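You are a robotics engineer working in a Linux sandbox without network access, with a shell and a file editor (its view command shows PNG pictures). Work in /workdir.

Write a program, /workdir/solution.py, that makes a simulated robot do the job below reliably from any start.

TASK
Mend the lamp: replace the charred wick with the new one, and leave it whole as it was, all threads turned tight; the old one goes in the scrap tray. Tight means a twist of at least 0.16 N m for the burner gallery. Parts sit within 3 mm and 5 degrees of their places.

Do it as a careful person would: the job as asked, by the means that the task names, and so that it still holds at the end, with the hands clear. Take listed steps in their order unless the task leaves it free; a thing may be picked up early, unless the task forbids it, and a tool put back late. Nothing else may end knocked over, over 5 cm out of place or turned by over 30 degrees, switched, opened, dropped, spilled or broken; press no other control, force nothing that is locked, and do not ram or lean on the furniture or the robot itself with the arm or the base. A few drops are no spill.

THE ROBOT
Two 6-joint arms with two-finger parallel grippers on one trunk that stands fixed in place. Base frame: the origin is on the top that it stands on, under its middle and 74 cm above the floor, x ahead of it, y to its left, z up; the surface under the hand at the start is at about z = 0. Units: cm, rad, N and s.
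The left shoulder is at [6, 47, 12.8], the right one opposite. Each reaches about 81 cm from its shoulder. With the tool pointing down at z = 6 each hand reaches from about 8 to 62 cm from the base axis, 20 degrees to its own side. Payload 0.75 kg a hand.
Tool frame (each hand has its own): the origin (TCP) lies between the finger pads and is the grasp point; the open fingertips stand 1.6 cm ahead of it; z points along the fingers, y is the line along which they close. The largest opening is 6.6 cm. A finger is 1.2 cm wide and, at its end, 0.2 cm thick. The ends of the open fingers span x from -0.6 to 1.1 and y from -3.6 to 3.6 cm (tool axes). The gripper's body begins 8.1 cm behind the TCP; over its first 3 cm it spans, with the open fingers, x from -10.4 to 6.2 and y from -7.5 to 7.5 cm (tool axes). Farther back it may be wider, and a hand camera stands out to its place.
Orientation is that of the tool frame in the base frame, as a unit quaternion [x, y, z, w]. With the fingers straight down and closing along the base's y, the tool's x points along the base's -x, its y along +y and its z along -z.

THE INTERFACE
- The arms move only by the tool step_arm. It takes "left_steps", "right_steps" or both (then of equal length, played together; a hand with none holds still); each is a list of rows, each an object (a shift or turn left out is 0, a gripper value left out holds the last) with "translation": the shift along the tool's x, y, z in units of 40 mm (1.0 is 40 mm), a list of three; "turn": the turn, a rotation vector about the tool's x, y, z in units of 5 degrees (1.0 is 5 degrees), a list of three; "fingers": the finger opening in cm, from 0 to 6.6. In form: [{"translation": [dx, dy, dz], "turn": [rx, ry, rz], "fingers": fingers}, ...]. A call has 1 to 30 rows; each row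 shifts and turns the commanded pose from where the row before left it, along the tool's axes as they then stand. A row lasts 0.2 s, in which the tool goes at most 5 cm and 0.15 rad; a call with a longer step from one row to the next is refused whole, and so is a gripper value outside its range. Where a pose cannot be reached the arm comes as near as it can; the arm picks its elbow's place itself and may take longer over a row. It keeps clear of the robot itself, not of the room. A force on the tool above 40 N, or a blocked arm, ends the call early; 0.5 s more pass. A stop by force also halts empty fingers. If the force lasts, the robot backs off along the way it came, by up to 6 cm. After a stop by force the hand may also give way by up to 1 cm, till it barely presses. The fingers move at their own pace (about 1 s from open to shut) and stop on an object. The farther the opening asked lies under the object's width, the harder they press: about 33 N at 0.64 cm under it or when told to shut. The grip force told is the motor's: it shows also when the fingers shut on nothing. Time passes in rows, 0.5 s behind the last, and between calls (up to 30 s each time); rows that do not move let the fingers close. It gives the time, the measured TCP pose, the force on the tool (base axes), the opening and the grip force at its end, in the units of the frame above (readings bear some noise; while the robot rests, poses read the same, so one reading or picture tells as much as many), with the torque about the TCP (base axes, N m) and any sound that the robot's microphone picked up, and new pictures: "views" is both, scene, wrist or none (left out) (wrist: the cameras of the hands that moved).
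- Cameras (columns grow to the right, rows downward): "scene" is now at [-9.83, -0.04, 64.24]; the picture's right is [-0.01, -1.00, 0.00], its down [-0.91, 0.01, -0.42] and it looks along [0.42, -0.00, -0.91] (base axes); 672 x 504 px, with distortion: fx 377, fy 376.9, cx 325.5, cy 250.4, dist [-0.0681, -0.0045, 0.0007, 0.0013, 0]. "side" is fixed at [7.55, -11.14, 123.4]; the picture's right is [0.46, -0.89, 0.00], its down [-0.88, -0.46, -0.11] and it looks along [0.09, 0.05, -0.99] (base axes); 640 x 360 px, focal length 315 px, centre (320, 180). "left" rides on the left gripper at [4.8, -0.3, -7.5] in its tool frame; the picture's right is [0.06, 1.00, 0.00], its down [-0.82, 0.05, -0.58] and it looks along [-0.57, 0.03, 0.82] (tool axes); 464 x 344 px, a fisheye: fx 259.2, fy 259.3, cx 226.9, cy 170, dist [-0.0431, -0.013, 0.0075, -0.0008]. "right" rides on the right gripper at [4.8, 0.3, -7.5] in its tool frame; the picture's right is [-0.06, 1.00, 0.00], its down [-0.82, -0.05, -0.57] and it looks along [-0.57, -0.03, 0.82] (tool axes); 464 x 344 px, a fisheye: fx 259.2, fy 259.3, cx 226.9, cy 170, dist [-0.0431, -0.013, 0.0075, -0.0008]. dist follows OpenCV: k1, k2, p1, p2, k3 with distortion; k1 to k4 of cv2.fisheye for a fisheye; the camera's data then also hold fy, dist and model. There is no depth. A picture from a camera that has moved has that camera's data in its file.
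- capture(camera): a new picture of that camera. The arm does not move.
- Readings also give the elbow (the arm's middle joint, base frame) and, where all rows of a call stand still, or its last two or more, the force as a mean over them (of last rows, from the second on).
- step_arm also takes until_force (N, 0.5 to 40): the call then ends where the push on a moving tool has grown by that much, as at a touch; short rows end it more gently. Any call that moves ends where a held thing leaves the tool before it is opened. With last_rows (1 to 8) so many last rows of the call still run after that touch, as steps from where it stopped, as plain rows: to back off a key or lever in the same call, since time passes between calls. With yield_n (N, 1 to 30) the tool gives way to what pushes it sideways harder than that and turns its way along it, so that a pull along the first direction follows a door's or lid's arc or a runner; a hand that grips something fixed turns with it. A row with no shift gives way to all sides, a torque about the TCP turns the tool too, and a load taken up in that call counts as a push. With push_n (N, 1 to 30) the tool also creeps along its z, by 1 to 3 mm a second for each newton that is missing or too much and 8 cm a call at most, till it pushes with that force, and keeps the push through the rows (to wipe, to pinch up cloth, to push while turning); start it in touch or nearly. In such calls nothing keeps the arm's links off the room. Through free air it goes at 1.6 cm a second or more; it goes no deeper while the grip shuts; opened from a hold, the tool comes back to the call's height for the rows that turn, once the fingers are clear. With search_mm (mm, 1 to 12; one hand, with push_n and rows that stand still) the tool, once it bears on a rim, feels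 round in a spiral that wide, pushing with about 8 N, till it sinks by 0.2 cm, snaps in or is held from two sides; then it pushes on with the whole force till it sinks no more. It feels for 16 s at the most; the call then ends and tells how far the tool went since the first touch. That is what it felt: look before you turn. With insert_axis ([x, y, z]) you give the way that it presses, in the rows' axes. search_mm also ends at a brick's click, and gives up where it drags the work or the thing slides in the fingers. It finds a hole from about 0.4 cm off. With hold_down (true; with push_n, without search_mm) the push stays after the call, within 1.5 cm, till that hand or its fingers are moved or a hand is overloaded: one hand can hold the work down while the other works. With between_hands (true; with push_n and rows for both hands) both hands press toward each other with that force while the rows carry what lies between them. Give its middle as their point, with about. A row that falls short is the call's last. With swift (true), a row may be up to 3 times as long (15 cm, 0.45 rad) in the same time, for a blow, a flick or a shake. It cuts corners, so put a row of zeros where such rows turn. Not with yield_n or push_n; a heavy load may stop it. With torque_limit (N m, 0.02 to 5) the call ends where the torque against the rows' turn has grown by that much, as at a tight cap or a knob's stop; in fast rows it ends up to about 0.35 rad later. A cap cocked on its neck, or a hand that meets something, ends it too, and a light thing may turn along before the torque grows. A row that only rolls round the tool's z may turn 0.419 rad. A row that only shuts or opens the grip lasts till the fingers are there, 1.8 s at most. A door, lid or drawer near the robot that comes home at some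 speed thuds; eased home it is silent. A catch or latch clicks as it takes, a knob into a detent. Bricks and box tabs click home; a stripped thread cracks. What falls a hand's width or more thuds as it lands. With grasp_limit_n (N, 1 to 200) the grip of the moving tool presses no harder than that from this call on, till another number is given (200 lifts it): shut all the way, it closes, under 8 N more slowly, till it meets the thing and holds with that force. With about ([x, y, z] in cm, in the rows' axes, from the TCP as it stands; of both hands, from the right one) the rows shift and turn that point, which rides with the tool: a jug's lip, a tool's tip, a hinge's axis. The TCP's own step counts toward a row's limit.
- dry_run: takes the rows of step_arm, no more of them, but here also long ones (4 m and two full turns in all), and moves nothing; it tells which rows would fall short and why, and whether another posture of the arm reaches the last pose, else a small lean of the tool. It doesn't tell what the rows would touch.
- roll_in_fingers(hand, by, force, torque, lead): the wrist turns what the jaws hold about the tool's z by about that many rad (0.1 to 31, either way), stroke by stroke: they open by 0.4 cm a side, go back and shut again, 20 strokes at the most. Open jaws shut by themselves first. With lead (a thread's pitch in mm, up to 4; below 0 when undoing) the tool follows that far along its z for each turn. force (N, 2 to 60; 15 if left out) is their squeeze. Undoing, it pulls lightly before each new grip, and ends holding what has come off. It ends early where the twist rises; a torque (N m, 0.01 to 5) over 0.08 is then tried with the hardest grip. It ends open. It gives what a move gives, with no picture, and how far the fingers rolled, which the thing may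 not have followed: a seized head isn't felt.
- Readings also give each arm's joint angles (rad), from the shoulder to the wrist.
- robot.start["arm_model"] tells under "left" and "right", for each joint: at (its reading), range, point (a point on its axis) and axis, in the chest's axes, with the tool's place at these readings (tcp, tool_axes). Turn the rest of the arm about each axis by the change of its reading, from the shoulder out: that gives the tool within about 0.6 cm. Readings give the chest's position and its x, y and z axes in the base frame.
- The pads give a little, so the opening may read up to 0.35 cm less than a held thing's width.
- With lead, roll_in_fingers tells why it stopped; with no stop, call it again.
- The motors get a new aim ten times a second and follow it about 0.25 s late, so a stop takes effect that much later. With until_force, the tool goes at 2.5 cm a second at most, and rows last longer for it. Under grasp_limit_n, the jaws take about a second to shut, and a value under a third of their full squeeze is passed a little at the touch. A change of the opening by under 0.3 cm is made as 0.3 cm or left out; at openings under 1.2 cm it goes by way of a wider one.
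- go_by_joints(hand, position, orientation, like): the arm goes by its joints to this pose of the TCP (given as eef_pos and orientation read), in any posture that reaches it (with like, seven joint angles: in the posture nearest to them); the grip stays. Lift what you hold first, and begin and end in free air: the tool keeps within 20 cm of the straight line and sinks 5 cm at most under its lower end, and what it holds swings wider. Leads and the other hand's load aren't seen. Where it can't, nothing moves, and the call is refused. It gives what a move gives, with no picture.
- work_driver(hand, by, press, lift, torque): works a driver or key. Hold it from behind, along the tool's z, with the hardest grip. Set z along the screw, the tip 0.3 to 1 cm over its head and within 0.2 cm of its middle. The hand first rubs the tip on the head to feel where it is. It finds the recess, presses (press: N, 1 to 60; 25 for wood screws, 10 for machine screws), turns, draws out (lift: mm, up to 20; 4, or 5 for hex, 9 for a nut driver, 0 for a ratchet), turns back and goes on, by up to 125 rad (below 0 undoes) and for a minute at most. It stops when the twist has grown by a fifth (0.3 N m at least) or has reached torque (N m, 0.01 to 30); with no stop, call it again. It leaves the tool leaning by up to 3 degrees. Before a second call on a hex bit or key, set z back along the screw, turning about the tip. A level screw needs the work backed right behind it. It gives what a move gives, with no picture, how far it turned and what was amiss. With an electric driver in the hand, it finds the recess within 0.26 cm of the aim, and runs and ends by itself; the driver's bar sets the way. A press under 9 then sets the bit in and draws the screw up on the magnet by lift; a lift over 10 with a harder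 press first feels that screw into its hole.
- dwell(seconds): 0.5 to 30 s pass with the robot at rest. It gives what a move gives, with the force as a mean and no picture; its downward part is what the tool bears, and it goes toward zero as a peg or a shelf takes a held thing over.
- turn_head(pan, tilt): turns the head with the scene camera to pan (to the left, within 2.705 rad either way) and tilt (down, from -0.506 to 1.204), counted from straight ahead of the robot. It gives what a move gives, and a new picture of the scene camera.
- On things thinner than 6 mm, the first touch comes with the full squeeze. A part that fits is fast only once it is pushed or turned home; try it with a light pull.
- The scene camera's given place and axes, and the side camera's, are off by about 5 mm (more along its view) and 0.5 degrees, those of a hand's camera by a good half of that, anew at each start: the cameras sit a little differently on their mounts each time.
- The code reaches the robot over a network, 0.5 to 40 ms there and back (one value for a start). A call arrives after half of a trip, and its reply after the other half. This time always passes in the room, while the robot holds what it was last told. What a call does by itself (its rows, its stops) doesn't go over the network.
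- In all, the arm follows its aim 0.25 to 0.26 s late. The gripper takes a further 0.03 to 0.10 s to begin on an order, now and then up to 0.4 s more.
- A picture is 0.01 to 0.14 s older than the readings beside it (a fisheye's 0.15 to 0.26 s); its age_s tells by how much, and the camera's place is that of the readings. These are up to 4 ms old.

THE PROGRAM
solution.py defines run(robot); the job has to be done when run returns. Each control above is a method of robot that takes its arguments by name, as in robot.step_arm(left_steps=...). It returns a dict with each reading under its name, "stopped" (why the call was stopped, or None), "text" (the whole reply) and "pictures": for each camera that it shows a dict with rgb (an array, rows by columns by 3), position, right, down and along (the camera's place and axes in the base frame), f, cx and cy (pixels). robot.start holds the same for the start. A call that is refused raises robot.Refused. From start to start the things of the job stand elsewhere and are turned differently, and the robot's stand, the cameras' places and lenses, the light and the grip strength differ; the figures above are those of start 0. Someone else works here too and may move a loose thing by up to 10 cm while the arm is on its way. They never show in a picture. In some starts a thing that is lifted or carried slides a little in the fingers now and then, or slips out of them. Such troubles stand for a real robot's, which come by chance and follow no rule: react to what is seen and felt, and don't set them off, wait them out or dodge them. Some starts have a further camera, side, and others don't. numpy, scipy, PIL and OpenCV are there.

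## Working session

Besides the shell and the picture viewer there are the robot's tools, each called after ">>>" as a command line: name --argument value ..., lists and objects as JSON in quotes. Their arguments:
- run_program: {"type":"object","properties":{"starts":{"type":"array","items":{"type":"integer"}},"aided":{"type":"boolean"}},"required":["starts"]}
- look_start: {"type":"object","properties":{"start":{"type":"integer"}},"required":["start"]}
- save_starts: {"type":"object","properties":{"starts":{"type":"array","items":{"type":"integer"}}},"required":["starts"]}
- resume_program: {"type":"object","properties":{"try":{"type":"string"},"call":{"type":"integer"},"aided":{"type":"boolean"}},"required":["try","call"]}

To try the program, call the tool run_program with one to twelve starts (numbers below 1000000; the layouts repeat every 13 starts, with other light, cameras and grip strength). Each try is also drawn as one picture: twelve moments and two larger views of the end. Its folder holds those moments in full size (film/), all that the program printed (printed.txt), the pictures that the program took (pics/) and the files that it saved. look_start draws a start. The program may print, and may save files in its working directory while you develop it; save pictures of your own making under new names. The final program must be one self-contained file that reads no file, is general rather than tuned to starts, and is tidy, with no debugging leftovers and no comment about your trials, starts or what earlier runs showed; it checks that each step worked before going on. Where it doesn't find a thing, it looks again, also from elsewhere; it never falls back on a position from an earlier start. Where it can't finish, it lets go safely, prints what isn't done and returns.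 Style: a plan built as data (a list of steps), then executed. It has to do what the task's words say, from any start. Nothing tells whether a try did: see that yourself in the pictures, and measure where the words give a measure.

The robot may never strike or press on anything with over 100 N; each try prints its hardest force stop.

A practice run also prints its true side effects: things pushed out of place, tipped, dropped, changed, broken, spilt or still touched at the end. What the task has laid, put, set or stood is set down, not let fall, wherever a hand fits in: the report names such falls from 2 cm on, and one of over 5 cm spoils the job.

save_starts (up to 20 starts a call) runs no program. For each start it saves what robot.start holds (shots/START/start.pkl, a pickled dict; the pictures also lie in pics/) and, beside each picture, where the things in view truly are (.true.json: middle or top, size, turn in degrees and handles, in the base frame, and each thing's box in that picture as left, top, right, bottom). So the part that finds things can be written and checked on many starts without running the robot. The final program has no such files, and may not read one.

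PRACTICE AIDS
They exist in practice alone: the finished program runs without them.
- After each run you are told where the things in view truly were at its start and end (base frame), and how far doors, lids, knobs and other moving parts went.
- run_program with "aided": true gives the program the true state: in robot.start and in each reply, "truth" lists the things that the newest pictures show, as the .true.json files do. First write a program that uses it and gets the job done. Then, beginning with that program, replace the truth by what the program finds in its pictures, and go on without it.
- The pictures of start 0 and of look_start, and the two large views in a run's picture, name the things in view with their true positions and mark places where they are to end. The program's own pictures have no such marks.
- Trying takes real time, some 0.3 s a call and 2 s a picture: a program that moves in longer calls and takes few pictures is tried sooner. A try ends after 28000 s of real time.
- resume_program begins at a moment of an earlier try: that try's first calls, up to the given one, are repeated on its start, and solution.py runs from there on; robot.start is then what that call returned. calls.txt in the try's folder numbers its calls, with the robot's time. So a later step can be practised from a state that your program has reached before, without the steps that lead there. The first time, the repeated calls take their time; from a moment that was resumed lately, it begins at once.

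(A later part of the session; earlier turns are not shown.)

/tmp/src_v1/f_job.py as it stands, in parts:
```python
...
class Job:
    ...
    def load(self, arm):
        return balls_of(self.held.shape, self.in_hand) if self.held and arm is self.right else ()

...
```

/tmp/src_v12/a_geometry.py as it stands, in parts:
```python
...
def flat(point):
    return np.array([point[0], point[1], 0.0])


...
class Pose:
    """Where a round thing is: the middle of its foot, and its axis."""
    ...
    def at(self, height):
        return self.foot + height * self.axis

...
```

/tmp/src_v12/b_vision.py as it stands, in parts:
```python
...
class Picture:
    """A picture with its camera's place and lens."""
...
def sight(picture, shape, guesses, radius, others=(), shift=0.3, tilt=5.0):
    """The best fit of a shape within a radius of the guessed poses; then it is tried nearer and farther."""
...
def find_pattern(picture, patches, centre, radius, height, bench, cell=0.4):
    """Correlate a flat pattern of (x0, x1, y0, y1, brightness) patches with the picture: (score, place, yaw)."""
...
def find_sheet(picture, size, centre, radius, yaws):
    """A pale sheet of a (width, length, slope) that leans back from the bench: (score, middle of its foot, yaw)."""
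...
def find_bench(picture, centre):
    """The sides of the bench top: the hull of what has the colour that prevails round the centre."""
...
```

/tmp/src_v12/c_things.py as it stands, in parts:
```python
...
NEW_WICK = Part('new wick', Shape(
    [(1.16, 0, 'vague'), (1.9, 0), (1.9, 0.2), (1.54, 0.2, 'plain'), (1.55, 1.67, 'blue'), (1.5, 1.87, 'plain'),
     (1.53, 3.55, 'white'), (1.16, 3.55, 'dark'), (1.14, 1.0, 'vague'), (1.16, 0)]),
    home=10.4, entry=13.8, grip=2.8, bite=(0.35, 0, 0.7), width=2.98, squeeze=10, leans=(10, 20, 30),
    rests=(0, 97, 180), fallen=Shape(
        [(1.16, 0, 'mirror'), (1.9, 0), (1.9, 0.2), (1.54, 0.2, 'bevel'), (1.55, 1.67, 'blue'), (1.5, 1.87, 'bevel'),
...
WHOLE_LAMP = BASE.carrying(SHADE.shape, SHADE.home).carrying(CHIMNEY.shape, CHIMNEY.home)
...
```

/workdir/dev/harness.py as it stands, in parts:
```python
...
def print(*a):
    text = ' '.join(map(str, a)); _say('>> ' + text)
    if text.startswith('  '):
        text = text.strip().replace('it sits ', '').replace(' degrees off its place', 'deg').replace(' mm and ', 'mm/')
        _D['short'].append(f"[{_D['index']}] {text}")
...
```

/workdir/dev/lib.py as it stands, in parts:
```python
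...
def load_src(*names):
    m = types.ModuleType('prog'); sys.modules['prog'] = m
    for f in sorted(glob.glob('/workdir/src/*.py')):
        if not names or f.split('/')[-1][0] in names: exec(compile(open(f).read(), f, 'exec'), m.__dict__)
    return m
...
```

View /workdir/runs/082_start162/pics/012_scene.png

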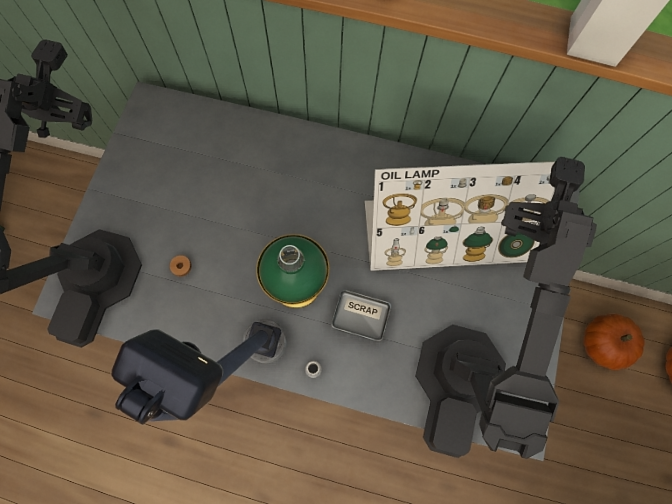

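```bash
cd /workdir; ls dev shots | head -150 | tr '\n' ' '; cat runs/082_start162/pics/012_scene.json; cat dev/pv.py
```

```text
dev: M0.pkl b1.py b2.py ba.py ba2.py ba3.py ba4.py base.py bench.py build.sh crop.py devrun.py e1.py e10.py e11.py e12.py e13.py e14.py e15.py e16.py e17.py e18.py e19.py e2.py e20.py e21.py e22.py e23.py e24.py e25.py e3.py e4.py e5.py e6.py e7.py e8.py e9.py ed.py ev.py fing.pkl fingfit.py fit.py h1.py hand.py harness.py k1.py k2.py k3.py k4.py k5.py lampmove.py lib.py look1.py look2.py look3.py look4.py look5.py look6.py mask0.npy mc.py mix.py mk.sh mock.py mont.py mv.py obs0.pkl pv.py s1.py s2.py s3.py s4.py sh1.py show.py sol.py t.py t10.py t11.py t12.py t13.py t14.py t15.py t16.py t17.py t18.py t19.py t2.py t20.py t21.py t22.py t23.py t24.py t25.py t26.py t27.py t28.py t29.py t3.py t30.py t31.py t32.py t33.py t34.py t35.py t36.py t37.py t38.py t39.py t4.py t40.py t41.py t42.py t43.py t5.py t6.py t7.py t8.py t9.py u14.py u21.py x1.py x10.py x11.py x12.py x2.py x3.py x4.py x5.py x6.py x7.py x8.py x9.py  shots: 0 1 10 11 12 13 14 15 157 158 16 17 18 19 2 20 {"position": [-11.74, -18.2, 122.68], "right": [0.2572, -0.9664, 0.0], "down": [-0.9217, -0.2453, -0.3006], "along": [0.2905, 0.0773, -0.9538], "f": 500.5, "cx": 325.5, "cy": 250.4, "fy": 500.4, "dist": [-0.0681, -0.0045, 0.0007, 0.0013, 0], "model": "radial", "age_s": 0.044}from lib import *
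ims=[]
for k in sys.argv[1:]:
    if '/' in k: d=rdir(k); continue
    f=glob.glob(f'{d}/pics/{int(k):03d}_*.png')[0]; im=cv2.imread(f)
    im=im[::-1,::-1].copy() if 'right' in f.split('/')[-1] or 'left' in f.split('/')[-1] else cv2.resize(im,(464,344),interpolation=cv2.INTER_AREA)
    ims.append(label(im,d.split('start')[-1]+' '+f.split('/')[-1]))
montage(ims,3)
```

```bash
cd /workdir; sed -n 1,60p src/f_job.py; cat dev/lib.py dev/sol.py | head -80; grep -n "def find_sheet" -A45 src/b_vision.py; grep -n "def find_pattern" -A45 src/b_vision.py; grep -n "def sight" -A30 src/b_vision.py; grep -n "def stand_clear" -A28 src/f_job.py
```

```text
# ---------------------------------------------------------------- the job

WORK_AREA = np.array([20.0, -10.0, 0.0])
LAMP_VIEWS = [(15, 30, 8, 0), (15, 18, 22, 0), (11, 27, 25, 0),      # cm back and up, degrees of lean and roll
              (8, 31, 15, 40), (6, 31, 15, -40)]
STAND_OFF = 6.0                         # cm back along the fingers, where the hand looks before it grips
MOVED_AT_MOST = 12.0                    # cm round its last place in which a thing is sought first
FINGERTIP = FINGER_EDGE[1] * [1, 0, 1]
HOLD_LEAN, HOLD_SHORT, HOLD_HEIGHT = 60, 3.6, 1.0    # how the open left fingers stand astride the lamp's foot
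HOLD_FORCE = 22.0
STROKE = 150                            # degrees that the wrist rolls to either side
SWINGS = (0, -20, 20, -40, 40, -65, 65, -90, 90, -120, 120)    # degrees off the arm's heading from which the hand comes
MAKESHIFT_LEANS = np.outer((-1, 1), (5, 15, 27, 38, 50, 70, 90, 110, 130)).ravel()    # degrees off a part's axis
PROPER, STANDING, LYING, NO_GRIP = range(4)    # grips that take a part onto the lamp, or only stand or lay it down
NUDGES = [(0, 0), (0, 0), (0.12, 0), (-0.12, 0), (0, 0.12), (0, -0.12)]


class Job:
    """What is known of the bench, and the steps of the job. The right hand works; the left one steadies the lamp."""

    def __init__(self, robot):
        self.robot = robot
        self.left, self.right = Arm(robot, 'left'), Arm(robot, 'right')
        self.left.other, self.right.other = self.right, self.left
        self.cameras = [camera for camera in ('scene', 'side') if camera in robot.start['pictures']]
        self.pans = (-0.7, 0.4, -0.2) if 'head pan, tilt' in robot.start else ()
        self.bench = self.lamp = self.tray = self.leaflet = self.holder = None
        self.mounted = [OLD_WICK, GALLERY, SPREADER, CHIMNEY, SHADE]
        self.loose = {}                          # part: its Pose on the bench
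        self.held = self.in_hand = None          # the right hand's part, and its Pose in the tool frame
        self.grade, self.gripped = PROPER, 0.0   # the kind of that grip, and what the jaws read at first
        self.steadied = None                     # the lamp's place and the left arm's order when that pressed
        self.unwound = 0.0                       # degrees by which the gallery is undone
        self.offsets = {}                        # part: how far aside of its seat it was seen on the lamp

    def pose_of(self, part):
        if part is self.held:
            return self.in_hand.out_of(*self.right.pose())
        return self.loose.get(part) or self.seat_of(part)

    def seat_of(self, part):
        risen = THREAD_PITCH * np.clip(self.unwound / 360, 0, THREAD_TURNS) * (part is GALLERY)
        return self.lamp.moved((part.home + risen) * UP)

    def note(self, part, loose=None, in_hand=None):
        """Keep in mind that a part is now loose, or in the hand, or else on the lamp."""
        self.mounted = [other for other in self.mounted if other is not part] + [part] * (not (loose or in_hand))
        self.loose = {other: pose for other, pose in {**self.loose, part: loose}.items() if pose}
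        if in_hand or self.held is part:
            self.held, self.in_hand = in_hand and part, in_hand

    def lose(self, part):
        """Keep in mind that a part has fallen somewhere near where it was."""
        self.note(part, loose=part.shape.resting(flat(part.middle(self.pose_of(part))), 90, 0))

    def has_dropped(self):
        return self.held and self.right.opening < self.gripped - 0.8

    # ------------------------------------------------------------ looking

"""offline helpers: load src modules into one namespace, convert old logs"""
import sys, glob, pickle, json, types, numpy as np, cv2
np.set_printoptions(precision=2, suppress=True, linewidth=200)
def load_src(*names):
    m = types.ModuleType('prog'); sys.modules['prog'] = m
    for f in sorted(glob.glob('/workdir/src/*.py')):
        if not names or f.split('/')[-1][0] in names: exec(compile(open(f).read(), f, 'exec'), m.__dict__)
    return m
def montage(ims, cols, out='/workdir/view/a.png'):
    h=max(i.shape[0] for i in ims); w=max(i.shape[1] for i in ims); rows=(len(ims)+cols-1)//cols
    M=np.zeros((rows*h,cols*w,3),np.uint8)
    for k,i in enumerate(ims): M[k//cols*h:k//cols*h+i.shape[0],k%cols*w:k%cols*w+i.shape[1]]=i
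    cv2.imwrite(out,M)
def label(im,t):
    im=np.ascontiguousarray(im); cv2.putText(im,t,(5,16),0,.5,(0,255,255),1,cv2.LINE_AA); return im
def draw(P, pic, items, S=1.0, crop=None, text=''):
    """items: (shape,pose[,others]); crop: half size in px round the first item"""
    im = cv2.resize(pic.rgb[..., ::-1], None, fx=S, fy=S, interpolation=cv2.INTER_CUBIC); c=None
    for it in items:
        e = P.outline(pic, *it); e = e.only(pic.shows(e.pixels))
        if not len(e.points): continue
        if c is None: c=(e.pixels.min(0)+e.pixels.max(0))/2
        tg, g = P.seek_edges(pic.blurred(.6), e, 2); good=(g>0)&(np.linalg.norm(tg-e.pixels,axis=1)<1)
        for p, k in zip(e.pixels, good):
            cv2.circle(im, tuple(np.round(((p+.5)*S-.5)*16).astype(int)), 14, (255, 0, 255) if k else (0, 0, 255), -1, cv2.LINE_AA, 4)
    if crop and c is not None:
        x0,y0=np.clip(c-crop,0,pic.size-2*crop); im=im[int(y0*S):int((y0+2*crop)*S),int(x0*S):int((x0+2*crop)*S)]
    return label(im[::-1, ::-1].copy() if pic.fisheye else im, text)
def old(P, run):
    sys.path.insert(0,'/workdir/dev'); import sol
    out=[]
    for tag,c in pickle.load(open(glob.glob(f'/workdir/runs/{run:03d}_*')[0]+'/log.pkl','rb')):
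        p=P.Picture(dict(rgb=c.rgb,position=c.p,right=c.R[:,0],down=c.R[:,1],along=c.R[:,2],f=c.f[0],fy=c.f[1],cx=c.c[0],cy=c.c[1],model=c.model,dist=c.k))
        if getattr(c,'mask',None) is not None: p.hidden=c.mask
        p.truth={t['name']:t for t in (getattr(c,'truth',None) or [])}; p.tag=tag; p.mount=getattr(c,'mount',None); p.width=getattr(c,'width',None); p.id=f'{run}/{len(out)}'
        out.append(p)
    return out
def bundle(P, profs, views, sig, reaches=(6,4,3,2,2)):
    """views: [pic,pose,others]"""
    key=sorted({(p[0],p[1]) for pr in profs for p in pr}); V0=np.array(key,float); V=V0.copy()
    S=np.array([sig(*k) if k[0]>0 else (1e-4,1e-4) for k in key],float)
    cur=lambda d: [[(round(float(V[key.index(p[:2])][0]),d),round(float(V[key.index(p[:2])][1]),d))+tuple(p[2:]) for p in pr] for pr in profs]
    segs=[(key.index(a[:2]),key.index(b[:2])) for pr in profs for a,b in zip(pr,pr[1:])]
    for reach in reaches:
        sh=P.Shape(*cur(4)); n=len(V)*2
        H=np.diag(1/S.ravel()**2); b=((V0-V)/S**2).ravel(); shares=[]
        for v in views:
            pic=v[0]; pose=P.fit_shape(pic,sh,v[1],v[2],reach,**(v[3] if len(v)>3 else {})); shares.append(pose.share)
            if len(v)<5: v[1]=pose
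            if pose.count<8: continue
            e=P.outline(pic,sh,pose,v[2]); e=e.only(pic.shows(e.pixels)); tg,g=P.seek_edges(pic.blurred(.6),e,reach)
            X=e.points; G=np.stack([((pic.pixels(X+1e-3*a)-e.pixels)*e.normals).sum(1)*1e3 for a in np.eye(3)],1)
            F=P.frame_along(pose.axis); Y=X-pose.foot; Jp=np.c_[G,np.cross(Y,G)@F[:,:2]]; Gl=G@F; L=Y@F
            r=np.linalg.norm(L[:,:2],axis=1); gr=(Gl[:,:2]*L[:,:2]).sum(1)/r; rz=np.c_[r,L[:,2]]
            A=V[[s[0] for s in segs]]; B=V[[s[1] for s in segs]]
            u=np.clip(((rz[:,None]-A)*(B-A)).sum(-1)/np.maximum(((B-A)**2).sum(-1),1e-9),0,1); d=np.linalg.norm(A+u[...,None]*(B-A)-rz[:,None],axis=-1); k=d.argmin(1)
            Js=np.zeros((len(X),n))
            for i,kk in enumerate(k):
                for j,a in zip(segs[kk],(1-u[i,kk],u[i,kk])): Js[i,2*j]+=a*gr[i]; Js[i,2*j+1]+=a*Gl[i,2]
            res=((tg-e.pixels)*e.normals).sum(1); w=np.minimum(g/8,1)/(1+(res/max(.7,reach/2))**2)
            pr=np.r_[[1/(v[3].get('shift',3) if len(v)>3 else 3)**2]*3,[1/np.radians(v[3].get('tilt',5) if len(v)>3 else 5)**2]*2]
            Ap=(Jp.T*w)@Jp+np.diag(pr); Bp=(Jp.T*w)@Js; K=np.linalg.solve(Ap,Bp)
            H+=(Js.T*w)@Js-Bp.T@K; b+=(Js.T*w)@res-K.T@((Jp.T*w)@res)
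        V=V+np.linalg.solve(H,b).reshape(-1,2)
        print(reach,'share',np.round(np.mean(shares),3),end='; ')
    sd=np.sqrt(np.diag(np.linalg.inv(H))).reshape(-1,2); print()
    for pr in profs: print('  '.join(f"({V[key.index(p[:2])][0]:.2f}±{sd[key.index(p[:2])][0]:.2f},{V[key.index(p[:2])][1]:.2f}±{sd[key.index(p[:2])][1]:.2f})" for p in pr))
    print(cur(2)); return cur(3)
def rdir(run):
    r,_,s=str(run).partition('/'); return glob.glob(f'/workdir/runs/{int(r):03d}_start{s or "*"}')[0]
def log(P, run):
    d=rdir(run); pics,moves=pickle.load(open(d+'/log.pkl','rb'))
    for p in pics:
        h,w=p['pic'].rgb.shape[:2]; p['pic'].hidden=np.unpackbits(p['pic'].hidden)[:h*w].reshape(h,w)>0
    return pics,moves
def shape_of(P,n,whole=False):
    return P.WHOLE_LAMP if whole else P.BASE if n=='lamp' else P.HOLDER if n=='holder' else {p.name:p.shape for p in (P.SHADE,P.CHIMNEY,P.SPREADER,P.GALLERY,P.OLD_WICK,P.NEW_WICK)}[n]
def chain_of(P,run,side):
    s=int(rdir(run).split('start')[-1]); return P.Chain(pickle.load(open(f'/workdir/shots/{s if s<33 else 0}/start.pkl','rb')),side)
def plot(series, cols=3, size=330, out='/workdir/view/a.png'):
402:def find_sheet(picture, size, centre, radius, yaws):
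403-    """A pale sheet of a (width, length, slope) that leans back from the bench: (score, middle of its foot, yaw)."""
404-    width, length, slope = size
405-    light = cv2.morphologyEx(np.log(picture.blurred(0.8).min(2) + 20), cv2.MORPH_CLOSE, np.ones((9, 9), np.uint8))
406-    corners = np.array([(-0.5, 0), (0.5, 0), (0.5, 1), (-0.5, 1), (-0.5, 0)]) * (width, length)
407-    border = np.linspace(corners[:-1], corners[1:], 12)[1:-1].reshape(-1, 2)
408-    outward = np.tile([(0, -1), (1, 0), (0, 1), (-1, 0)], (10, 1))
409-
410-    def scores_of(stands, gap):
411-        axes = np.stack([level(stands[:, 3]), tool_frame(stands[:, 3] + 90, 90 + slope)[..., 2]], 1)
412-        sides = np.array([border - gap * outward, border + gap * outward]) @ axes[:, None]
413-        pixels = picture.pixels(stands[:, None, None, :3] + sides)
414-        values = light[picture.cells(pixels)]
415-        return (np.clip((values[:, 0] - values[:, 1]) / 0.4, -1, 1) * picture.shows(pixels).all(1)).mean(1)
416-
417-    stands = np.array([(*place, yaw) for place in disc_points(centre, radius, 2.5) for yaw in yaws])
418-    scores = np.concatenate([scores_of(batch, 2.0) for batch in np.array_split(stands, 20)])
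419-    steps = np.linspace(-1, 1, 5)
420-    for gap in (1.5, 0.8):
421-        best = stands[np.argsort(-scores)[:20], None]
422-        stands = (best + gap * combinations(steps, steps, [0], 2 * steps)).reshape(-1, 4)
423-        scores = scores_of(stands, gap)
424-    return scores.max(), stands[scores.argmax(), :3], stands[scores.argmax(), 3]
425-
426-
427-def find_bench(picture, centre):
428-    """The sides of the bench top: the hull of what has the colour that prevails round the centre."""
429-    colours, valid, places = top_view(picture, centre, 70, 0.0, 1.0)
430-    total = colours.sum(2) + 1
431-    hue, near = colours / total[..., None], valid & (norm(places - centre, axis=2) < 25)
432-    alike = valid & (norm(hue - np.median(hue[near], 0), axis=2) < 0.03)
433-    alike &= np.abs(np.log(total / np.median(total[near]))) < 0.5
434-    alike = cv2.morphologyEx(alike.astype(np.uint8), cv2.MORPH_OPEN, np.ones((3, 3), np.uint8))
435-    labels = cv2.connectedComponents(alike)[1]
436-    sizes = np.bincount(labels[near], minlength=labels.max() + 1)
437-    sizes[0] = 0
438-    return ConvexHull(places[sizes[labels] > 0.1 * sizes.max()][:, :2]).equations
439-
440-
375:def find_pattern(picture, patches, centre, radius, height, bench, cell=0.4):
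376-    """Correlate a flat pattern of (x0, x1, y0, y1, brightness) patches with the picture: (score, place, yaw)."""
377-    half = max(np.hypot(max(map(abs, p[:2])), max(map(abs, p[2:4]))) for p in patches) // cell * cell
378-    colours, valid, places = top_view(picture, centre, radius + half, height, cell)
379-    valid = valid.astype(np.float32)
380-    light = np.log(colours.min(2) + 20) * valid
381-    near = (norm(places - centre, axis=2) <= radius) & (depth_in(bench, places) > 4)
382-    x, y = np.meshgrid(*[np.arange(-half, half + cell / 2, cell)] * 2, indexing='ij')
383-    best = (0.0, centre, 0.0)
384-    for yaw in range(0, 360, 8):
385-        c, s = level(yaw)[:2]
386-        u, v = c * x + s * y, c * y - s * x
387-        pattern, mask = np.zeros(x.shape, np.float32), np.zeros(x.shape, np.float32)
388-        for x0, x1, y0, y1, brightness in patches:
389-            inside = (u > x0) & (u < x1) & (v > y0) & (v < y1)
390-            pattern[inside], mask[inside] = brightness, 1
391-        pairs = zip([valid] * 3 + [light, light ** 2, light], [mask, pattern, pattern ** 2, mask, mask, pattern])
392-        n, p, pp, i, ii, ip = (cv2.filter2D(a, -1, b, borderType=cv2.BORDER_CONSTANT) for a, b in pairs)
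393-        n = np.maximum(n, 1)
394-        pattern_spread = np.abs(pp - p * p / n) + 0.1 * mask.sum() * pattern[mask > 0].var()
395-        light_spread = np.abs(ii - i * i / n) + 0.01 * n
396-        scores = (ip - i * p / n) / np.sqrt(pattern_spread * light_spread) * np.sqrt(n / mask.sum()) * near
397-        if scores.max() > best[0]:
398-            best = (scores.max(), flat(places.reshape(-1, 3)[scores.argmax()]), yaw)
399-    return best
400-
401-
402-def find_sheet(picture, size, centre, radius, yaws):
403-    """A pale sheet of a (width, length, slope) that leans back from the bench: (score, middle of its foot, yaw)."""
404-    width, length, slope = size
405-    light = cv2.morphologyEx(np.log(picture.blurred(0.8).min(2) + 20), cv2.MORPH_CLOSE, np.ones((9, 9), np.uint8))
406-    corners = np.array([(-0.5, 0), (0.5, 0), (0.5, 1), (-0.5, 1), (-0.5, 0)]) * (width, length)
407-    border = np.linspace(corners[:-1], corners[1:], 12)[1:-1].reshape(-1, 2)
408-    outward = np.tile([(0, -1), (1, 0), (0, 1), (-1, 0)], (10, 1))
409-
410-    def scores_of(stands, gap):
411-        axes = np.stack([level(stands[:, 3]), tool_frame(stands[:, 3] + 90, 90 + slope)[..., 2]], 1)
412-        sides = np.array([border - gap * outward, border + gap * outward]) @ axes[:, None]
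413-        pixels = picture.pixels(stands[:, None, None, :3] + sides)
414-        values = light[picture.cells(pixels)]
415-        return (np.clip((values[:, 0] - values[:, 1]) / 0.4, -1, 1) * picture.shows(pixels).all(1)).mean(1)
416-
417-    stands = np.array([(*place, yaw) for place in disc_points(centre, radius, 2.5) for yaw in yaws])
418-    scores = np.concatenate([scores_of(batch, 2.0) for batch in np.array_split(stands, 20)])
419-    steps = np.linspace(-1, 1, 5)
420-    for gap in (1.5, 0.8):
302:def sight(picture, shape, guesses, radius, others=(), shift=0.3, tilt=5.0):
303-    """The best fit of a shape within a radius of the guessed poses; then it is tried nearer and farther."""
304-    def best_of(poses, reach):
305-        fits = [fit_shape(picture, shape, pose, others, reach, shift, tilt) for pose in poses]
306-        return max(fits, key=lambda fit: fit.share * fit.count ** 0.3, default=Sighting(guesses[0].foot, UP))
307-
308-    away, tried = guesses[0].at(shape.height) - picture.place, len(guesses) * (3 if radius > 2.5 else 1)
309-    best = best_of(search_shape([picture], shape, guesses, radius, others)[:tried],
310-                   int(np.clip(shape.radius * picture.focal[0] / norm(away) / 6, 3, 12)))
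311-    ray = best.at(shape.height) - picture.place
312-    return best_of([best.moved(depth * shift * ray / norm(ray)) for depth in (0, -0.6, 0.6, -1.2, 1.2, -1.8, 1.8)], 2)
313-
314-
315:def sight_in_all(pictures, shape, guesses, radius):
316-    """The (score, Pose) at which a shape's outline matches best in several pictures together."""
317-    slopes, found, middle = [slopes_of(picture, 0.8) for picture in pictures], [(0.0, guesses[0])], shape.height / 2
318-    for pose in search_shape(pictures, shape, guesses, radius, least_blur=1.2 if radius < 6 else 2)[:30]:
319-        fits = [fit_shape(picture, shape, pose, (), max(3, 1.7 * shape.radius), shape.radius / 12, 4)
320-                for picture in pictures]
321-        scores = [match_scores(picture, slope, outline(picture, shape, fit), np.zeros((1, 3)))
322-                  for picture, slope, fit in zip(pictures, slopes, fits)]
323-        axis = sum(fit.axis for fit in fits)
324-        centre = np.median([fit.at(middle) for fit in fits], 0)
325-        found.append((np.mean(scores), Pose(centre - middle * axis / norm(axis), axis / norm(axis))))
326-    return max(found, key=lambda item: item[0])
327-
328-
329-def unevenness(picture, pose, radius, height):
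330-    """How much the brightness varies over a disc on a pose's axis, as a share of its mean."""
331-    pixels = picture.pixels(pose.foot + disc_points(height * UP, radius, radius / 5) @ frame_along(pose.axis).T)
332-    light = picture.blurred(1.0).mean(2)[picture.cells(pixels[picture.shows(pixels)])]
333-    return light.std() / (light.mean() + 20) if len(light) else 0.0
334-
335-
336-def glassiness(picture):
337-    """How much (-1 to 1) each pixel has the green tinge of glass rather than the grey of the bench."""
338-    colours = picture.blurred(1.2) + 4
339-    grey = ~picture.hidden & (colours.min(2) > 0.75 * colours.max(2))
340-    ratios = colours / np.median(colours[grey], 0) if grey.any() else colours
341-    green, pale = ratios @ [-0.62, 0.8, -0.18] / np.maximum(ratios.mean(2), 0.6), ratios.min(2) / ratios.max(2)
342-    return np.where(pale < 0.4, -1, np.clip(green / 0.02 - 1, np.where(pale < 0.85, 0, -1), 1) * (pale > 0.55))
343-
344-
345:def sight_glass(pictures, shape, rests, spread):
346-    """The (score, Pose) in which a shape covers most glass; the best rests (x, y, z, tilt, yaw) are varied in turn."""
347-    def scores_of(rests, count):
348-        pose, frames = shape.resting(rests[:, :3], *rests.T[3:]), tool_frame(rests[:, 4], 180 - rests[:, 3])
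349-        points, normals = (vectors @ np.swapaxes(frames, 1, 2) for vectors in shape.skin(count))
350-        points, total = points + pose.foot[:, None], 0
351-        for picture, image in zip(pictures, images):
352-            pixels, rays = picture.pixels(points), points - picture.place
353-            facing = np.abs((rays * normals).sum(-1)) / norm(rays, axis=-1)
354-            total += 2 * (image[picture.cells(pixels)] * picture.shows(pixels) * facing).mean(1)
355-        return total / len(pictures)
356-
357-    images, random = [glassiness(picture) for picture in pictures], np.random.default_rng(0)
358-    scores = np.concatenate([scores_of(batch, 55) for batch in np.array_split(rests, 40)])
359-    for width in np.geomspace(1, 0.15, 10):
360-        best = rests[np.argsort(-scores)[:int(80 * width)]]
361-        rests = np.vstack([best] + [best + width * random.normal(0, spread, best.shape) for _ in range(15)])
362-        scores = scores_of(rests, 377)
363-    rest = rests[scores.argmax()]
364-    return scores.max(), shape.resting(rest[:3], *rest[3:])
365-
366-
367-def top_view(picture, centre, half, height, cell):
368-    """The picture laid on a level: colours (rows along x), where they are valid, and the places of the cells."""
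369-    ticks = np.arange(-half, half + cell / 2, cell)
370-    places = flat(centre) + np.stack(np.meshgrid(ticks, ticks, [height], indexing='ij'), -1)[:, :, 0]
371-    pixels = picture.pixels(places)
372-    return np.maximum(sample(picture.blurred(0.6), pixels), 0), picture.shows(pixels), places
373-
374-
375-def find_pattern(picture, patches, centre, radius, height, bench, cell=0.4):
270:    def stand_clear(self, arm):
271-        self.travel(arm, flat(arm.chain.shoulder) + [24, 0, 36], tool_frame(0, 20))
272-
273-    def ease(self, arm, places, frames, room, floor=True):
274-        """How well poses suit an arm: their clearance in cm, less if it is stretched or its wrist straight.
275-
276-        The robot guards its trunk by what the motors read, so that gap has to be there as well."""
277-        q, miss = arm.chain.posture(places, frames)
278-        centres, radii = arm.chain.balls(q, OPEN)
279-        gap = np.minimum(room.clearance(centres, radii, floor), Room().clearance(*arm.motor.balls(q, OPEN), False))
280-        stretch = norm(places - 20 * frames[..., 2] - arm.chain.shoulder, axis=-1)
281-        merit = np.minimum(gap, 3) - 0.5 * np.maximum(stretch - 56, 0) - 8 * np.maximum(0.3 - np.abs(q[..., 4]), 0)
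282-        for place, frame in arm.dead_ends:
283-            away = np.hypot(norm(places - place, axis=-1) / 7, norm(frames - frame, axis=(-1, -2)) / 0.7)
284-            merit = merit - 6 * np.maximum(1 - away, 0)
285-        return np.where((miss < 0.3) & (centres[..., 2] > radii - 0.3).all(-1), merit, -99)
286-
287-    def hand_for(self, spot, swing=0):
288-        """The tool's pose that rests the held part on a spot: upright if the grip allows it, else on its side."""
289-        azimuth, tilt = self.right.chain.heading(spot) + swing, 0
290-        lean = np.degrees(np.arctan2(-self.in_hand.axis[0], -self.in_hand.axis[2]))
291-        if self.grade == LYING:
292-            tilt = np.sign(lean) * min(self.held.rests, key=lambda rest: abs(rest - 90))
293-        pose, frame = self.held.shape.resting(spot, tilt, azimuth), tool_frame(azimuth, lean - tilt)
294-        frame = turn_onto(frame @ self.in_hand.axis, pose.axis) @ frame
295-        return pose.foot - frame @ self.in_hand.foot, frame
296-
297-    def way_to(self, part, pose, spare=0.0):
298-        """The grade of the best grip on a part, with so many cm to spare, and the hand's frame for it."""
```

```bash
cd /workdir/dev; cat > t44.py <<'EOF'
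from lib import *
P=load_src()
def pic(f):
    j=json.load(open(f[:-4]+'.json')); j['rgb']=cv2.imread(f)[...,::-1].copy(); return P.Picture(j)
d='/workdir/runs/082_start162/pics/'
for n in ['000_scene','000_side','012_scene','013_side','016_scene']:
    p=pic(d+n+'.png')
    s=P.find_sheet(p,P.LEAFLET_SHEET,P.WORK_AREA,55,range(-150,-29,6))
    l=P.sight(p,P.WHOLE_LAMP,[P.Pose(P.WORK_AREA,P.UP)],32,(),tilt=0.3)
    lamp=P.Pose(P.flat(l.at(P.WHOLE_LAMP.height/2)),P.UP)
    b=P.find_bench(p,lamp.foot)
    t=P.find_pattern(p,P.TRAY_PATTERN,P.WORK_AREA,40,P.TRAY_FLOOR,b)
    w=P.sight(p,P.NEW_WICK.shape,[P.Pose(P.WORK_AREA,P.UP)],42,[(P.WHOLE_LAMP,lamp)],tilt=0.3)
    print(n,'sheet',s,'\n lamp',l.share,l.foot,'\n tray',t,'\n wick',w.share,w.count,w.foot)
EOF
python t44.py; sed -n 225,302p ../src/b_vision.py; grep -n "def execute\|def run\|^PLAN\|^STEPS" -A40 ../src/f_job.py | tail -90
```

```text
000_scene sheet (np.float32(0.8993896), array([ 29.95, -40.75,   0.  ]), np.float64(-72.7)) 
 lamp 0.9701492537313433 [15.31 -3.36  0.42] 
 tray (np.float32(0.62480384), array([ 11.6, -20.8,   0. ]), 272) 
 wick 0.717391304347826 33 [ -4.   -13.01   0.01]
000_side sheet (np.float32(0.8488821), array([ 33.6, -42.5,   0. ]), np.float64(-71.9)) 
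 lamp 0.7927461139896373 [16.21 -3.14  0.22] 
 tray (np.float32(0.5393974), array([ 15.2, -22.8,   0. ]), 272) 
 wick 0.6595744680851063 31 [ 36.34 -46.07  -0.28]
012_scene sheet (np.float32(0.8237468), array([ 30.05, -40.05,   0.  ]), np.float64(-72.0)) 
 lamp 0.97 [15.31 -3.36  0.44] 
 tray (np.float32(0.6323978), array([ 11.6, -20.8,   0. ]), 272) 
 wick 0.717391304347826 33 [ -4.   -13.01   0.01]
013_side sheet (np.float32(0.84851056), array([ 33.25, -42.1 ,   0.  ]), np.float64(-72.8)) 
 lamp 0.772020725388601 [16.62 -3.39  0.07] 
 tray (np.float32(0.54191333), array([ 15.2, -22.4,   0. ]), 264) 
 wick 0.6595744680851063 31 [ 36.07 -45.85  -0.18]
016_scene sheet (np.float32(0.8233694), array([ 30.  , -40.05,   0.  ]), np.float64(-72.0)) 
 lamp 0.97 [15.32 -3.37  0.42] 
 tray (np.float32(0.63287514), array([ 11.6, -20.8,   0. ]), 272) 
 wick 0.717391304347826 33 [ -4.   -13.01   0.01]
    a, b, c, found = before[best], here[best], after[best], peaks[best]
    shift = np.where(found, shifts[best[1]] + 0.25 * (a - c) / np.minimum(a - 2 * b + c, -1e-6), 0)
    return edges.pixels + shift[:, None] * edges.normals, b * found


@dataclass
class Sighting(Pose):
    """A fitted pose, with how many of the outline's points met an edge, and their share."""
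    count: int = 0
    share: float = 0.0


def fit_shape(picture, shape, pose, others=(), reach=8, shift=2.0, tilt=5.0):
    """Pull the outline onto the picture's edges; shift (cm) and tilt (degrees) tell how sure the pose is."""
    image, middle = picture.blurred(0.6), 0.7 * shape.height
    first, trust = pose, np.r_[np.ones(3) / np.square(shift), np.ones(2) / np.radians(tilt) ** 2]
    for reach in [r for r in (12, 8, 6, 4, 3) if r <= reach] + [2, 2]:
        edges = outline(picture, shape, pose, others)
        edges = edges.only(picture.shows(edges.pixels))
        if len(edges.points) < 8:
            return Sighting(first.foot, first.axis)
        targets, strength = seek_edges(image, edges, reach)
        arms = edges.points - pose.at(middle)
        for round_ in range(4):
            points, across = arms + pose.at(middle), frame_along(pose.axis)[:, :2]
            pixels = picture.pixels(points)
            miss = ((targets - pixels) * edges.normals).sum(1)
            pull = np.stack([((picture.pixels(points + 1e-3 * e) - pixels) * edges.normals).sum(1) * 1e3
                             for e in np.eye(3)], 1)
            jac = np.c_[pull, np.cross(arms, pull) @ across]
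            weight = np.minimum(strength / 8, 1) / (1 + (miss / max(0.5, reach / (2 + round_))) ** 2) ** 2
            back = np.r_[first.at(middle) - pose.at(middle), np.cross(pose.axis, first.axis) @ across]
            move = np.linalg.solve((jac.T * weight) @ jac + np.diag(trust), (jac.T * weight) @ miss + trust * back)
            turn = turn_by(across @ move[3:])
            arms, axis = arms @ turn.T, turn @ pose.axis
            pose = Pose(pose.at(middle) + move[:3] - middle * axis, axis)
    met = (strength > 0) & (np.abs(miss) < 1)
    return Sighting(pose.foot, pose.axis, int(met.sum()), float(met.mean()))


def slopes_of(picture, blur):
    return np.stack([cv2.Sobel(picture.blurred(blur), cv2.CV_32F, *way) for way in ((1, 0), (0, 1))], -1) * blur / 8


def match_scores(picture, slopes, edges, shifts):
    """How well an outline meets the picture's slopes when it is moved by each of the shifts."""
    pixels = picture.pixels(edges.points + shifts[:, None])
    slope = np.einsum('snck,nc->snk', slopes[picture.cells(pixels)], edges.tints.astype(np.float32))
    across = (slope * edges.normals).sum(-1)
    along = np.abs((slope * edges.normals[:, ::-1] * [1, -1]).sum(-1))
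    across = np.where(edges.either_sign, np.abs(across), across) - 0.7 * along
    shown = picture.shows(pixels)
    return (np.clip(across / 6, -1 / 3, 1) * shown).sum(1) / (shown.sum(1) + 1) ** 0.7


def search_shape(pictures, shape, guesses, radius, others=(), least_blur=0.8):
    """Slide a shape on its level within a radius of each guessed pose; the poses where it matches, best first."""
    cell = min(norm(guesses[0].at(shape.height) - picture.place) / picture.focal[0] for picture in pictures)
    blur = float(np.clip(shape.radius / cell / 16, least_blur, 2.5))
    step, patch, found = 1.3 * blur * cell, max(2.0, 45 * cell), []
    slopes = [slopes_of(picture, blur) for picture in pictures]
    for guess in guesses:
        near = []
        for centre in disc_points(guess.foot, radius + 0.7 * patch, 1.4 * patch):
            shifts, scores = disc_points(np.zeros(3), patch, step), []
            shifts = shifts[norm(centre + shifts - guess.foot, axis=1) <= radius]
            for picture, slope in zip(pictures, slopes) if len(shifts) else ():
                edges = outline(picture, shape, Pose(centre, guess.axis), others, gap=3 * blur)
                if len(edges.points) >= 8 and picture.shows(edges.pixels).any():
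                    scores.append(match_scores(picture, slope, edges, shifts))
            if scores:
                near.append((sum(scores).max(), Pose(centre + shifts[sum(scores).argmax()], guess.axis)))
        found += [(score, pose) for score, pose in near if not any(
            more > score and norm(pose.foot - other.foot) < 0.7 * shape.radius for more, other in near)]
    return [pose for _, pose in sorted(found, key=lambda item: -item[0])]


def sight(picture, shape, guesses, radius, others=(), shift=0.3, tilt=5.0):
744:PLAN = [
745-    ('find the things', Job.survey),
746-    ('gauge the right arm', Job.calibrate, 'right'),
747-    ('gauge the left arm', Job.calibrate, 'left'),
748-    ('take the shade off', Job.put_aside, SHADE),
749-    ('take the chimney off', Job.put_aside, CHIMNEY),
750-    ("hold the lamp's foot", Job.steady_lamp),
751-    ('pull the flame spreader out', Job.put_aside, SPREADER),
752-    ('unscrew the burner gallery', Job.unscrew, GALLERY),
753-    ('put the burner gallery aside', Job.put_aside, GALLERY),
754-    ('put the charred wick in the scrap tray', Job.scrap, OLD_WICK),
755-    ('fit the new wick', Job.put_on, NEW_WICK),
756-    ('put the burner gallery on', Job.put_on, GALLERY),
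757-    ('screw the burner gallery tight', Job.tighten, GALLERY),
758-    ('press the flame spreader in', Job.put_on, SPREADER),
759-    ("let go of the lamp's foot", Job.leave_lamp),
760-    ('put the chimney on', Job.put_on, CHIMNEY),
761-    ('put the shade on', Job.put_on, SHADE),
762-    ('see that the charred wick is still in the tray', Job.scrap, OLD_WICK),
763-    ('stand clear', Job.finish),
764-]
765-GIVING_UP = [
766-    ('put down what is in the hand', Job.put_held_down),
767-    ("let go of the lamp's foot", Job.leave_lamp),
768-    ('stand clear', Job.finish),
769-]
770-ATTEMPTS = 6
771-
772-
773-def tried(job, action, *arguments):
774-    try:
775-        action(job, *arguments)
776-        return True
777-    except (Trouble, job.robot.Refused) as trouble:
778-        print(f'  {trouble}')
779-        return False
780-
781-
782-def carry_out(job, title, action, *arguments):
783-    """Do one step, with fresh attempts where it fails; tells whether it is done."""
784-    print(title)
--
792:def run(robot):
793-    job = Job(robot)
794-    for index, step in enumerate(PLAN):
795-        if not carry_out(job, *step):
796-            for last_step in GIVING_UP:
797-                carry_out(job, *last_step)
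798-            print('NOT DONE:', '; '.join(title for title, *_ in PLAN[index:]))
799-            return
800-    print('The lamp is mended.')
```

```bash
cd /workdir; sed -n 118,270p src/f_job.py; sed -n 297,420p src/f_job.py
```

```text
                seen = sight(picture, shape, [self.lamp], radius, others if radius < 5 else [], 0.7, 1.5)
        if seen.share < 0.5 or seen.count < 60:
            raise Trouble('the lamp is not seen where it stood')
        if arm is self.right:
            self.lamp = seen.upright(13.5)
        return seen

    def see_part(self, part, picture, radius=1.0, guesses=None, tilt=2.0):
        """A part near where it is thought to be, or None."""
        guesses = guesses or [self.pose_of(part).moved(rise * UP) for rise in (0, -0.4, 0.4)]
        others = self.round_about(self.right, part) + [(BASE, self.lamp)]
        seen = sight(picture, part.shape, guesses, radius, others, 0.7, tilt)
        if part is SPREADER:                     # its top is blank, unlike any side of it
            seen.share -= unevenness(picture, seen, 0.7 * part.shape.radius, part.shape.height)
        least = 0.5 if part is CHIMNEY and part is self.held else 0.62
        return seen if seen.share > least and seen.count > 35 else None

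    def see_held(self, picture):
        """Check that the part is still in the hand, and measure how it sits there: it may have slid or tipped."""
        part, (place, frame) = self.held, self.right.pose()
        if self.has_dropped():
            raise Trouble(f'the {part.name} has slipped out of the fingers')
        if self.grade != PROPER:
            return
        slid = [self.pose_of(part).moved(rise * UP) for rise in (0, -0.5, 0.5, -1.0, -1.5)]
        seen = self.see_part(part, picture, 0.8, slid, 4.0)
        if seen is None or seen.share < 0.75:
            tipped = [pose.tipped(angle * frame[:, 1], part.grip) for pose in slid for angle in (-0.18, 0.18)]
            seen = self.see_part(part, picture, 0.8, slid + tipped, 4.0)
        if seen is None:
            self.grade = STANDING
            raise Trouble(f'the {part.name} is not seen well in the fingers')
        self.note(part, in_hand=seen.into(place, frame))

    def view_from(self, arm, places, frames):
        """A hand's picture from the first of the poses that it can get to, or None."""
        for place, frame in zip(places, frames):
            if self.route_to(arm, place, frame):
                self.travel(arm, place, frame)
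                return arm.look()
        return None

    def view_lamp(self, arm, centre, back, height, lean, roll):
        """A hand's picture of the whole lamp, or None."""
        heading = arm.chain.heading(centre)
        places = flat(centre) + height * UP - np.outer(back + np.arange(0, 12, 2), level(heading))
        frames = tool_frame(np.full(len(places), heading), lean, roll)
        fine = self.ease(arm, places, frames, self.room(arm)) > 2
        return self.view_from(arm, places[fine], frames[fine])

    def view_from_above(self, centre, height, swing=0):
        """The right hand's picture of a place, if it can be from a swing (degrees) off the arm's heading; or None."""
        arm, (asides, rises) = self.right, combinations(range(-100, 101, 25), range(0, 13, 4)).T
        azimuths, heights = arm.chain.heading(centre) + swing + asides, height + rises[:, None]
        places, frames = centre + heights * UP - (0.55 * heights - 2) * level(azimuths), tool_frame(azimuths, 10)
        merits = self.ease(arm, places, frames, self.room(arm))
        best = np.argsort(0.01 * np.abs(asides) + 0.1 * rises - merits)[:4]
        return self.view_from(arm, places[best[merits[best] > -1]], frames[best[merits[best] > -1]])

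    def view_tray(self):
        """Find the scrap tray from close by."""
        for height in (15, 22, 15):
            before = self.tray[0]
            picture = self.view_from_above(before, height)
            if picture and self.find_tray(picture) and norm(self.tray[0] - before) < 3:
                return picture
        raise Trouble('the scrap tray is not seen where it stood')

    def seek(self, part, centre, radius):
        """How a part rests within a radius of a place on the bench or on the lamp, by three pictures; or None."""
        shape, perched, wide = part.fallen or part.shape, bool(centre[2] > 5), radius > 10
        height = 20 if perched else 22 if wide else shape.height + 8
        pictures = list(filter(None, [self.view_from_above(centre, height, swing) for swing in (0, -75, 75)]))
        if len(pictures) < 2:
            return None
        room = self.room(self.right, [part, 'lamp' if perched else 'tray' if centre[2] else None])
        pictures = [room.screening(picture, self.bench) for picture in pictures]
        rests = [(rise * UP, tilt, yaw) for tilt in (part.perches if perched else part.rests)
                 for yaw in (range(0, 360, 20) if tilt % 180 else [0]) for rise in ((-3, 0, 3) if perched else [0])]
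        if part is CHIMNEY:
            rests = [(*place + rise, *turn) for place in disc_points(centre, radius, 1.5) for rise, *turn in rests]
            spread = (0.8, 0.8, 0.1 + 0.7 * perched, 8 * perched, 10)
            score, pose = sight_glass(pictures, shape, np.array(rests), spread)
            return pose if score > 0.06 else None
        guesses = [shape.resting(centre + rise, *turn) for rise, *turn in rests]
        score, pose = sight_in_all(pictures, shape, guesses, radius)
        if wide and score > 1.3:
            return self.seek(part, flat(part.middle(pose)), 4)
        return pose if score > 1.65 else None

    def sightings(self, part):
        """What is found of a part in one place after another: on the lamp, where it was, and ever farther off."""
        last, seat = flat(part.middle(self.loose[part])), self.seat_of(part)
        may_perch = part.perches and not self.loose[part].stands()
        if may_perch or norm(last - self.lamp.foot) < 3:
            picture = self.view_from_above(seat.foot, 20 if part.perches else 12)
            yield picture and self.see_part(part, picture, 1.0, [seat])
        if may_perch:
            yield self.seek(part, self.lamp.at(13), 8)
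        if part is not CHIMNEY:
            yield self.seek(part, last, 4)
        centres = [centre for centre in disc_points(last, 75, 24)
                   if depth_in(self.bench, centre) > -3 and 15 < norm(centre - flat(self.right.chain.shoulder)) < 68]
        for centre in sorted(centres, key=lambda centre: norm(centre - last)):
            yield self.seek(part, centre, 19)
            if not part.perches and norm(centre - self.tray[0]) < 17:
                yield self.seek(part, self.tray[0] + TRAY_FLOOR * UP, 5)

    def search_for(self, part):
        """Find a part that has fallen, or that is not where it was."""
        self.leave_lamp()
        pose = next(filter(None, self.sightings(part)), None)
        if pose is None:
            raise Trouble(f'the {part.name} is not found')
        self.note(part, loose=pose.upright(part.grip) if pose.stands() else pose)
        if pose.stands() and norm(pose.foot - self.seat_of(part).foot) < 1.2:
            self.note(part)

    # ------------------------------------------------------------ getting about

    def room(self, arm, but=()):
        room = Room()
        for each in (self.left, self.right):
            room.add_cylinders(each.chain.shoulder, ARM_STAND)
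        room.add_balls(*arm.other.chain.balls(arm.other.q, arm.other.opening))
        if self.lamp and 'lamp' not in but:
            room.add_cylinders(self.lamp.foot, BASE_BULK)
            for part in self.mounted:
                room.add_cylinders(self.lamp.foot, bulk_of(part.shape, part.home))
        for part, pose in self.loose.items():
            if part not in but and pose.stands():
                room.add_cylinders(pose.foot, bulk_of(part.shape, pose.foot[2]))
            elif part not in but:
                room.add_balls(*np.split(balls_of(part.shape, pose) + [0, 0, 0, 0.7], [3], 1))
        if self.holder:
            room.add_cylinders(self.holder.foot, bulk_of(HOLDER))
        for name, size in (('leaflet', LEAFLET_PRISM), ('tray', TRAY_PRISM)):
            if getattr(self, name) and name not in but:
                room.hulls.append(prism(*getattr(self, name), *size))
        return room

    def route_to(self, arm, place, frame):
        goal, miss = arm.chain.posture(place, frame)
        load = balls_of(self.held.shape, self.in_hand) if self.held and arm is self.right else ()
        return plan_route(arm, goal, self.room(arm), load) if miss < 0.3 else None

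    def travel(self, arm, place, frame):
        corners = self.route_to(arm, place, frame)
        if corners is None:
            raise Trouble(f'the {arm.side} arm finds no clear way to {np.round(place)}')
        arm.follow(eased_path(arm.q, corners, 2.5))

    def stand_clear(self, arm):
    def way_to(self, part, pose, spare=0.0):
        """The grade of the best grip on a part, with so many cm to spare, and the hand's frame for it."""
        arm, heading = self.right, self.right.chain.heading(pose.foot)
        room = self.room(arm, [part, 'lamp'] if part in self.mounted else [part])

        def merits_of(frames):
            places = part.held_from(pose, frames)
            near, far = (self.ease(arm, places - back * frames[..., 2], frames, room, False) for back in (0, STAND_OFF))
            return np.minimum(near, far) - spare

        leans, swings = combinations(part.leans, SWINGS).T
        frames, over = tool_frame(heading + swings, leans), tool_frame(arm.chain.heading(self.lamp.foot), leans)
        high = self.ease(arm, part.held_from(self.lamp.moved((part.entry + 1.5) * UP), over), over, Room())
        merits = np.minimum(high, merits_of(frames)) - 99 * (not pose.stands())
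        best = np.argmax(merits - 0.03 * leans - 0.012 * np.abs(swings))
        options = [(merits[best] - 0.4, PROPER, frames[best]), (-2.2, NO_GRIP, None)]
        if merits[best] < 0.2 and part not in self.mounted:
            room.add_cylinders(arm.chain.shoulder, WIDE_STAND)
            leans, swings = combinations(MAKESHIFT_LEANS, range(0, 360, 10)).T
            frames = frame_along(pose.axis) @ tool_frame(swings, leans)
            grades = np.where(np.abs(leans) > 50, LYING, STANDING)
            fit = (frames[:, 2, 2] < -0.55) & (np.abs(frames[:, 2, 1]) < 0.3)
            fit &= (grades == STANDING) | (part is not SHADE)
            frames, grades, merits = frames[fit], grades[fit], merits_of(frames[fit])
            odd = 1 + frames[:, 2, 2] + np.abs(frames[:, 2, 1]) + 0.2 * (1 - frames[..., 1] @ level(heading + 90))
            options += zip(np.minimum(merits, 1.2 + 0.2 * merits) - grades - 0.5 * odd, grades, frames)
        return max(options, key=lambda option: option[0])[1:]

    def way_to_foot(self):
        """The pose from which the left hand best reaches for the lamp's foot."""
        arm, options = self.left, []
        room = self.room(arm, ['lamp'])
        for swing in range(-40, 41, 4):
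            azimuth = arm.chain.heading(self.lamp.foot) + swing
            frame, inward = tool_frame(azimuth, HOLD_LEAN), level(azimuth)
            tips = flat(self.lamp.foot) + [HOLD_HEIGHT * UP - HOLD_SHORT * inward, 4 * UP - 10 * inward]
            places = tips - frame @ FINGERTIP
            merit = self.ease(arm, places, np.array([frame] * 2), room, False).min()
            options.append((merit - 0.015 * abs(swing), places[1], frame))
        return max(options, key=lambda option: option[0])[1:]

    def free_spots(self, swing):
        """The (worth, spot, swing) at which the held part would be in the way of nothing still to be done."""
        arm, part = self.right, self.held
        headings, reaches = combinations(np.arange(15, 130, 2.5), np.arange(20, 66, 1.5)).T
        turns = turn_by(np.radians(headings)[:, None] * UP)
        spots = flat(arm.chain.shoulder) + reaches[:, None] * turns[..., 0]
        room, needed = self.room(arm), self.room(arm)
        if self.grade != PROPER:
            room.add_cylinders(arm.chain.shoulder, WIDE_STAND)
        needed.add_cylinders(self.lamp.foot, [(9, 0, 11), (13, 11, 40)])
        needed.add_balls(*self.left.chain.balls(self.left.chain.posture(*self.way_to_foot())[0], OPEN))
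        visits = [self.tray[0]] + [pose.foot for other, pose in self.loose.items() if other is NEW_WICK]
        for centre in visits:
            needed.add_cylinders(centre, [(5, 0, 5), (11, 5, 40)])
        ahead = flat(arm.chain.shoulder) + [40, 0, 0]
        place, frame = self.hand_for(ahead, swing)
        body = balls_of(part.shape, self.in_hand.out_of(place - ahead, frame))[:, :3]
        body = np.linspace(body, body.mean(0), 3, endpoint=False).reshape(-1, 3)
        bodies = spots[:, None] + body @ np.swapaxes(turns, 1, 2)
        merit = np.minimum(np.minimum(needed.clearance(bodies, 0, False), 3), depth_in(self.bench, bodies).min(1))
        spots, turns, reaches, merit = (values[merit > 0] for values in (spots, turns, reaches, merit))
        places, frames = spots + turns @ (place - ahead), turns @ frame
        for shift in (0, 6 * UP, -STAND_OFF * frames[..., 2]) if len(spots) else ():
            merit = np.minimum(merit, self.ease(arm, places + shift, frames, room, False))
        apart = np.minimum(cdist(spots, visits).min(1), 35)
        awkward = 0.005 * np.abs(reaches - 42) + 1.5 * (spots[:, 0] < 12) * (spots[:, 1] > -18) + 0.004 * abs(swing)
        worth = merit + 0.003 * part.shape.height * apart - awkward
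        return [(worth[i], spots[i], swing) for i in np.flatnonzero(merit > 0.3)]

    def free_spot(self):
        """The best (spot, swing) for the held part; from there a makeshift grip must be changed for a better one."""
        swings = range(-135, 136, 45) if self.grade != PROPER else [0]
        options = [option for swing in swings for option in self.free_spots(swing)]
        while options:
            _, spot, swing = max(options, key=lambda option: option[0])
            place, frame = self.hand_for(spot, swing)
            pose = self.in_hand.out_of(place, frame)
            better = self.grade == PROPER or self.way_to(self.held, pose, 0.8)[0] < self.grade
            if better and self.route_to(self.right, place + 3.5 * UP, frame):
                return spot, swing
            options = [option for option in options if norm(option[1] - spot) > 6 or option[2] != swing]
        raise Trouble(f'there is no room for the {self.held.name}')

    # ------------------------------------------------------------ taking and leaving parts

    def locate(self, part, picture):
        """Where a part stands, by a close picture; None if it does not stand there."""
        if part in self.mounted:
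            self.see_lamp(self.right, picture)
            return (self.see_part(part, picture) if part in (SHADE, CHIMNEY) else None) or self.seat_of(part)
        if not self.loose[part].stands():
            return None
        seen = self.see_part(part, picture, 2.0) or self.see_part(part, picture, MOVED_AT_MOST)
        if seen:
            self.note(part, loose=seen.upright(part.grip))
        return self.loose[part] if seen else None

    def approach(self, part):
        """Bring the open hand before a part; its pose as seen from there, and the grade and frame of the grip."""
        arm, missing = self.right, not self.pose_of(part).stands()
        for _ in range(4):
            if missing:
                self.search_for(part)
            if part in self.mounted and part not in (SHADE, CHIMNEY):
                self.steady_lamp()
            expected = self.pose_of(part)
            grade, frame = self.way_to(part, expected)
            if grade == NO_GRIP:
                raise Trouble(f'the hand cannot get at the {part.name}')
            self.travel(arm, part.held_from(expected, frame) - STAND_OFF * frame[:, 2], frame)
            pose = self.locate(part, arm.look()) or (expected if missing else None)
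            missing = pose is None
            if pose and norm(pose.at(part.grip) - expected.at(part.grip)) < 2:
                return pose, frame, grade
        raise Trouble(f'the {part.name} does not stay where it is seen')

    def grip(self, part, pose, frame, grade=PROPER):
        """Close the hand on a part, coming along the fingers."""
        arm, place = self.right, part.held_from(pose, frame)
        arm.move(place - 2.5 * frame[:, 2], frame, within=0.15)
        if part in self.loose and grade == PROPER and not self.see_part(part, arm.look()):
            arm.move(place - STAND_OFF * frame[:, 2], frame)
            raise Trouble(f'the {part.name} is no longer before the fingers')
```

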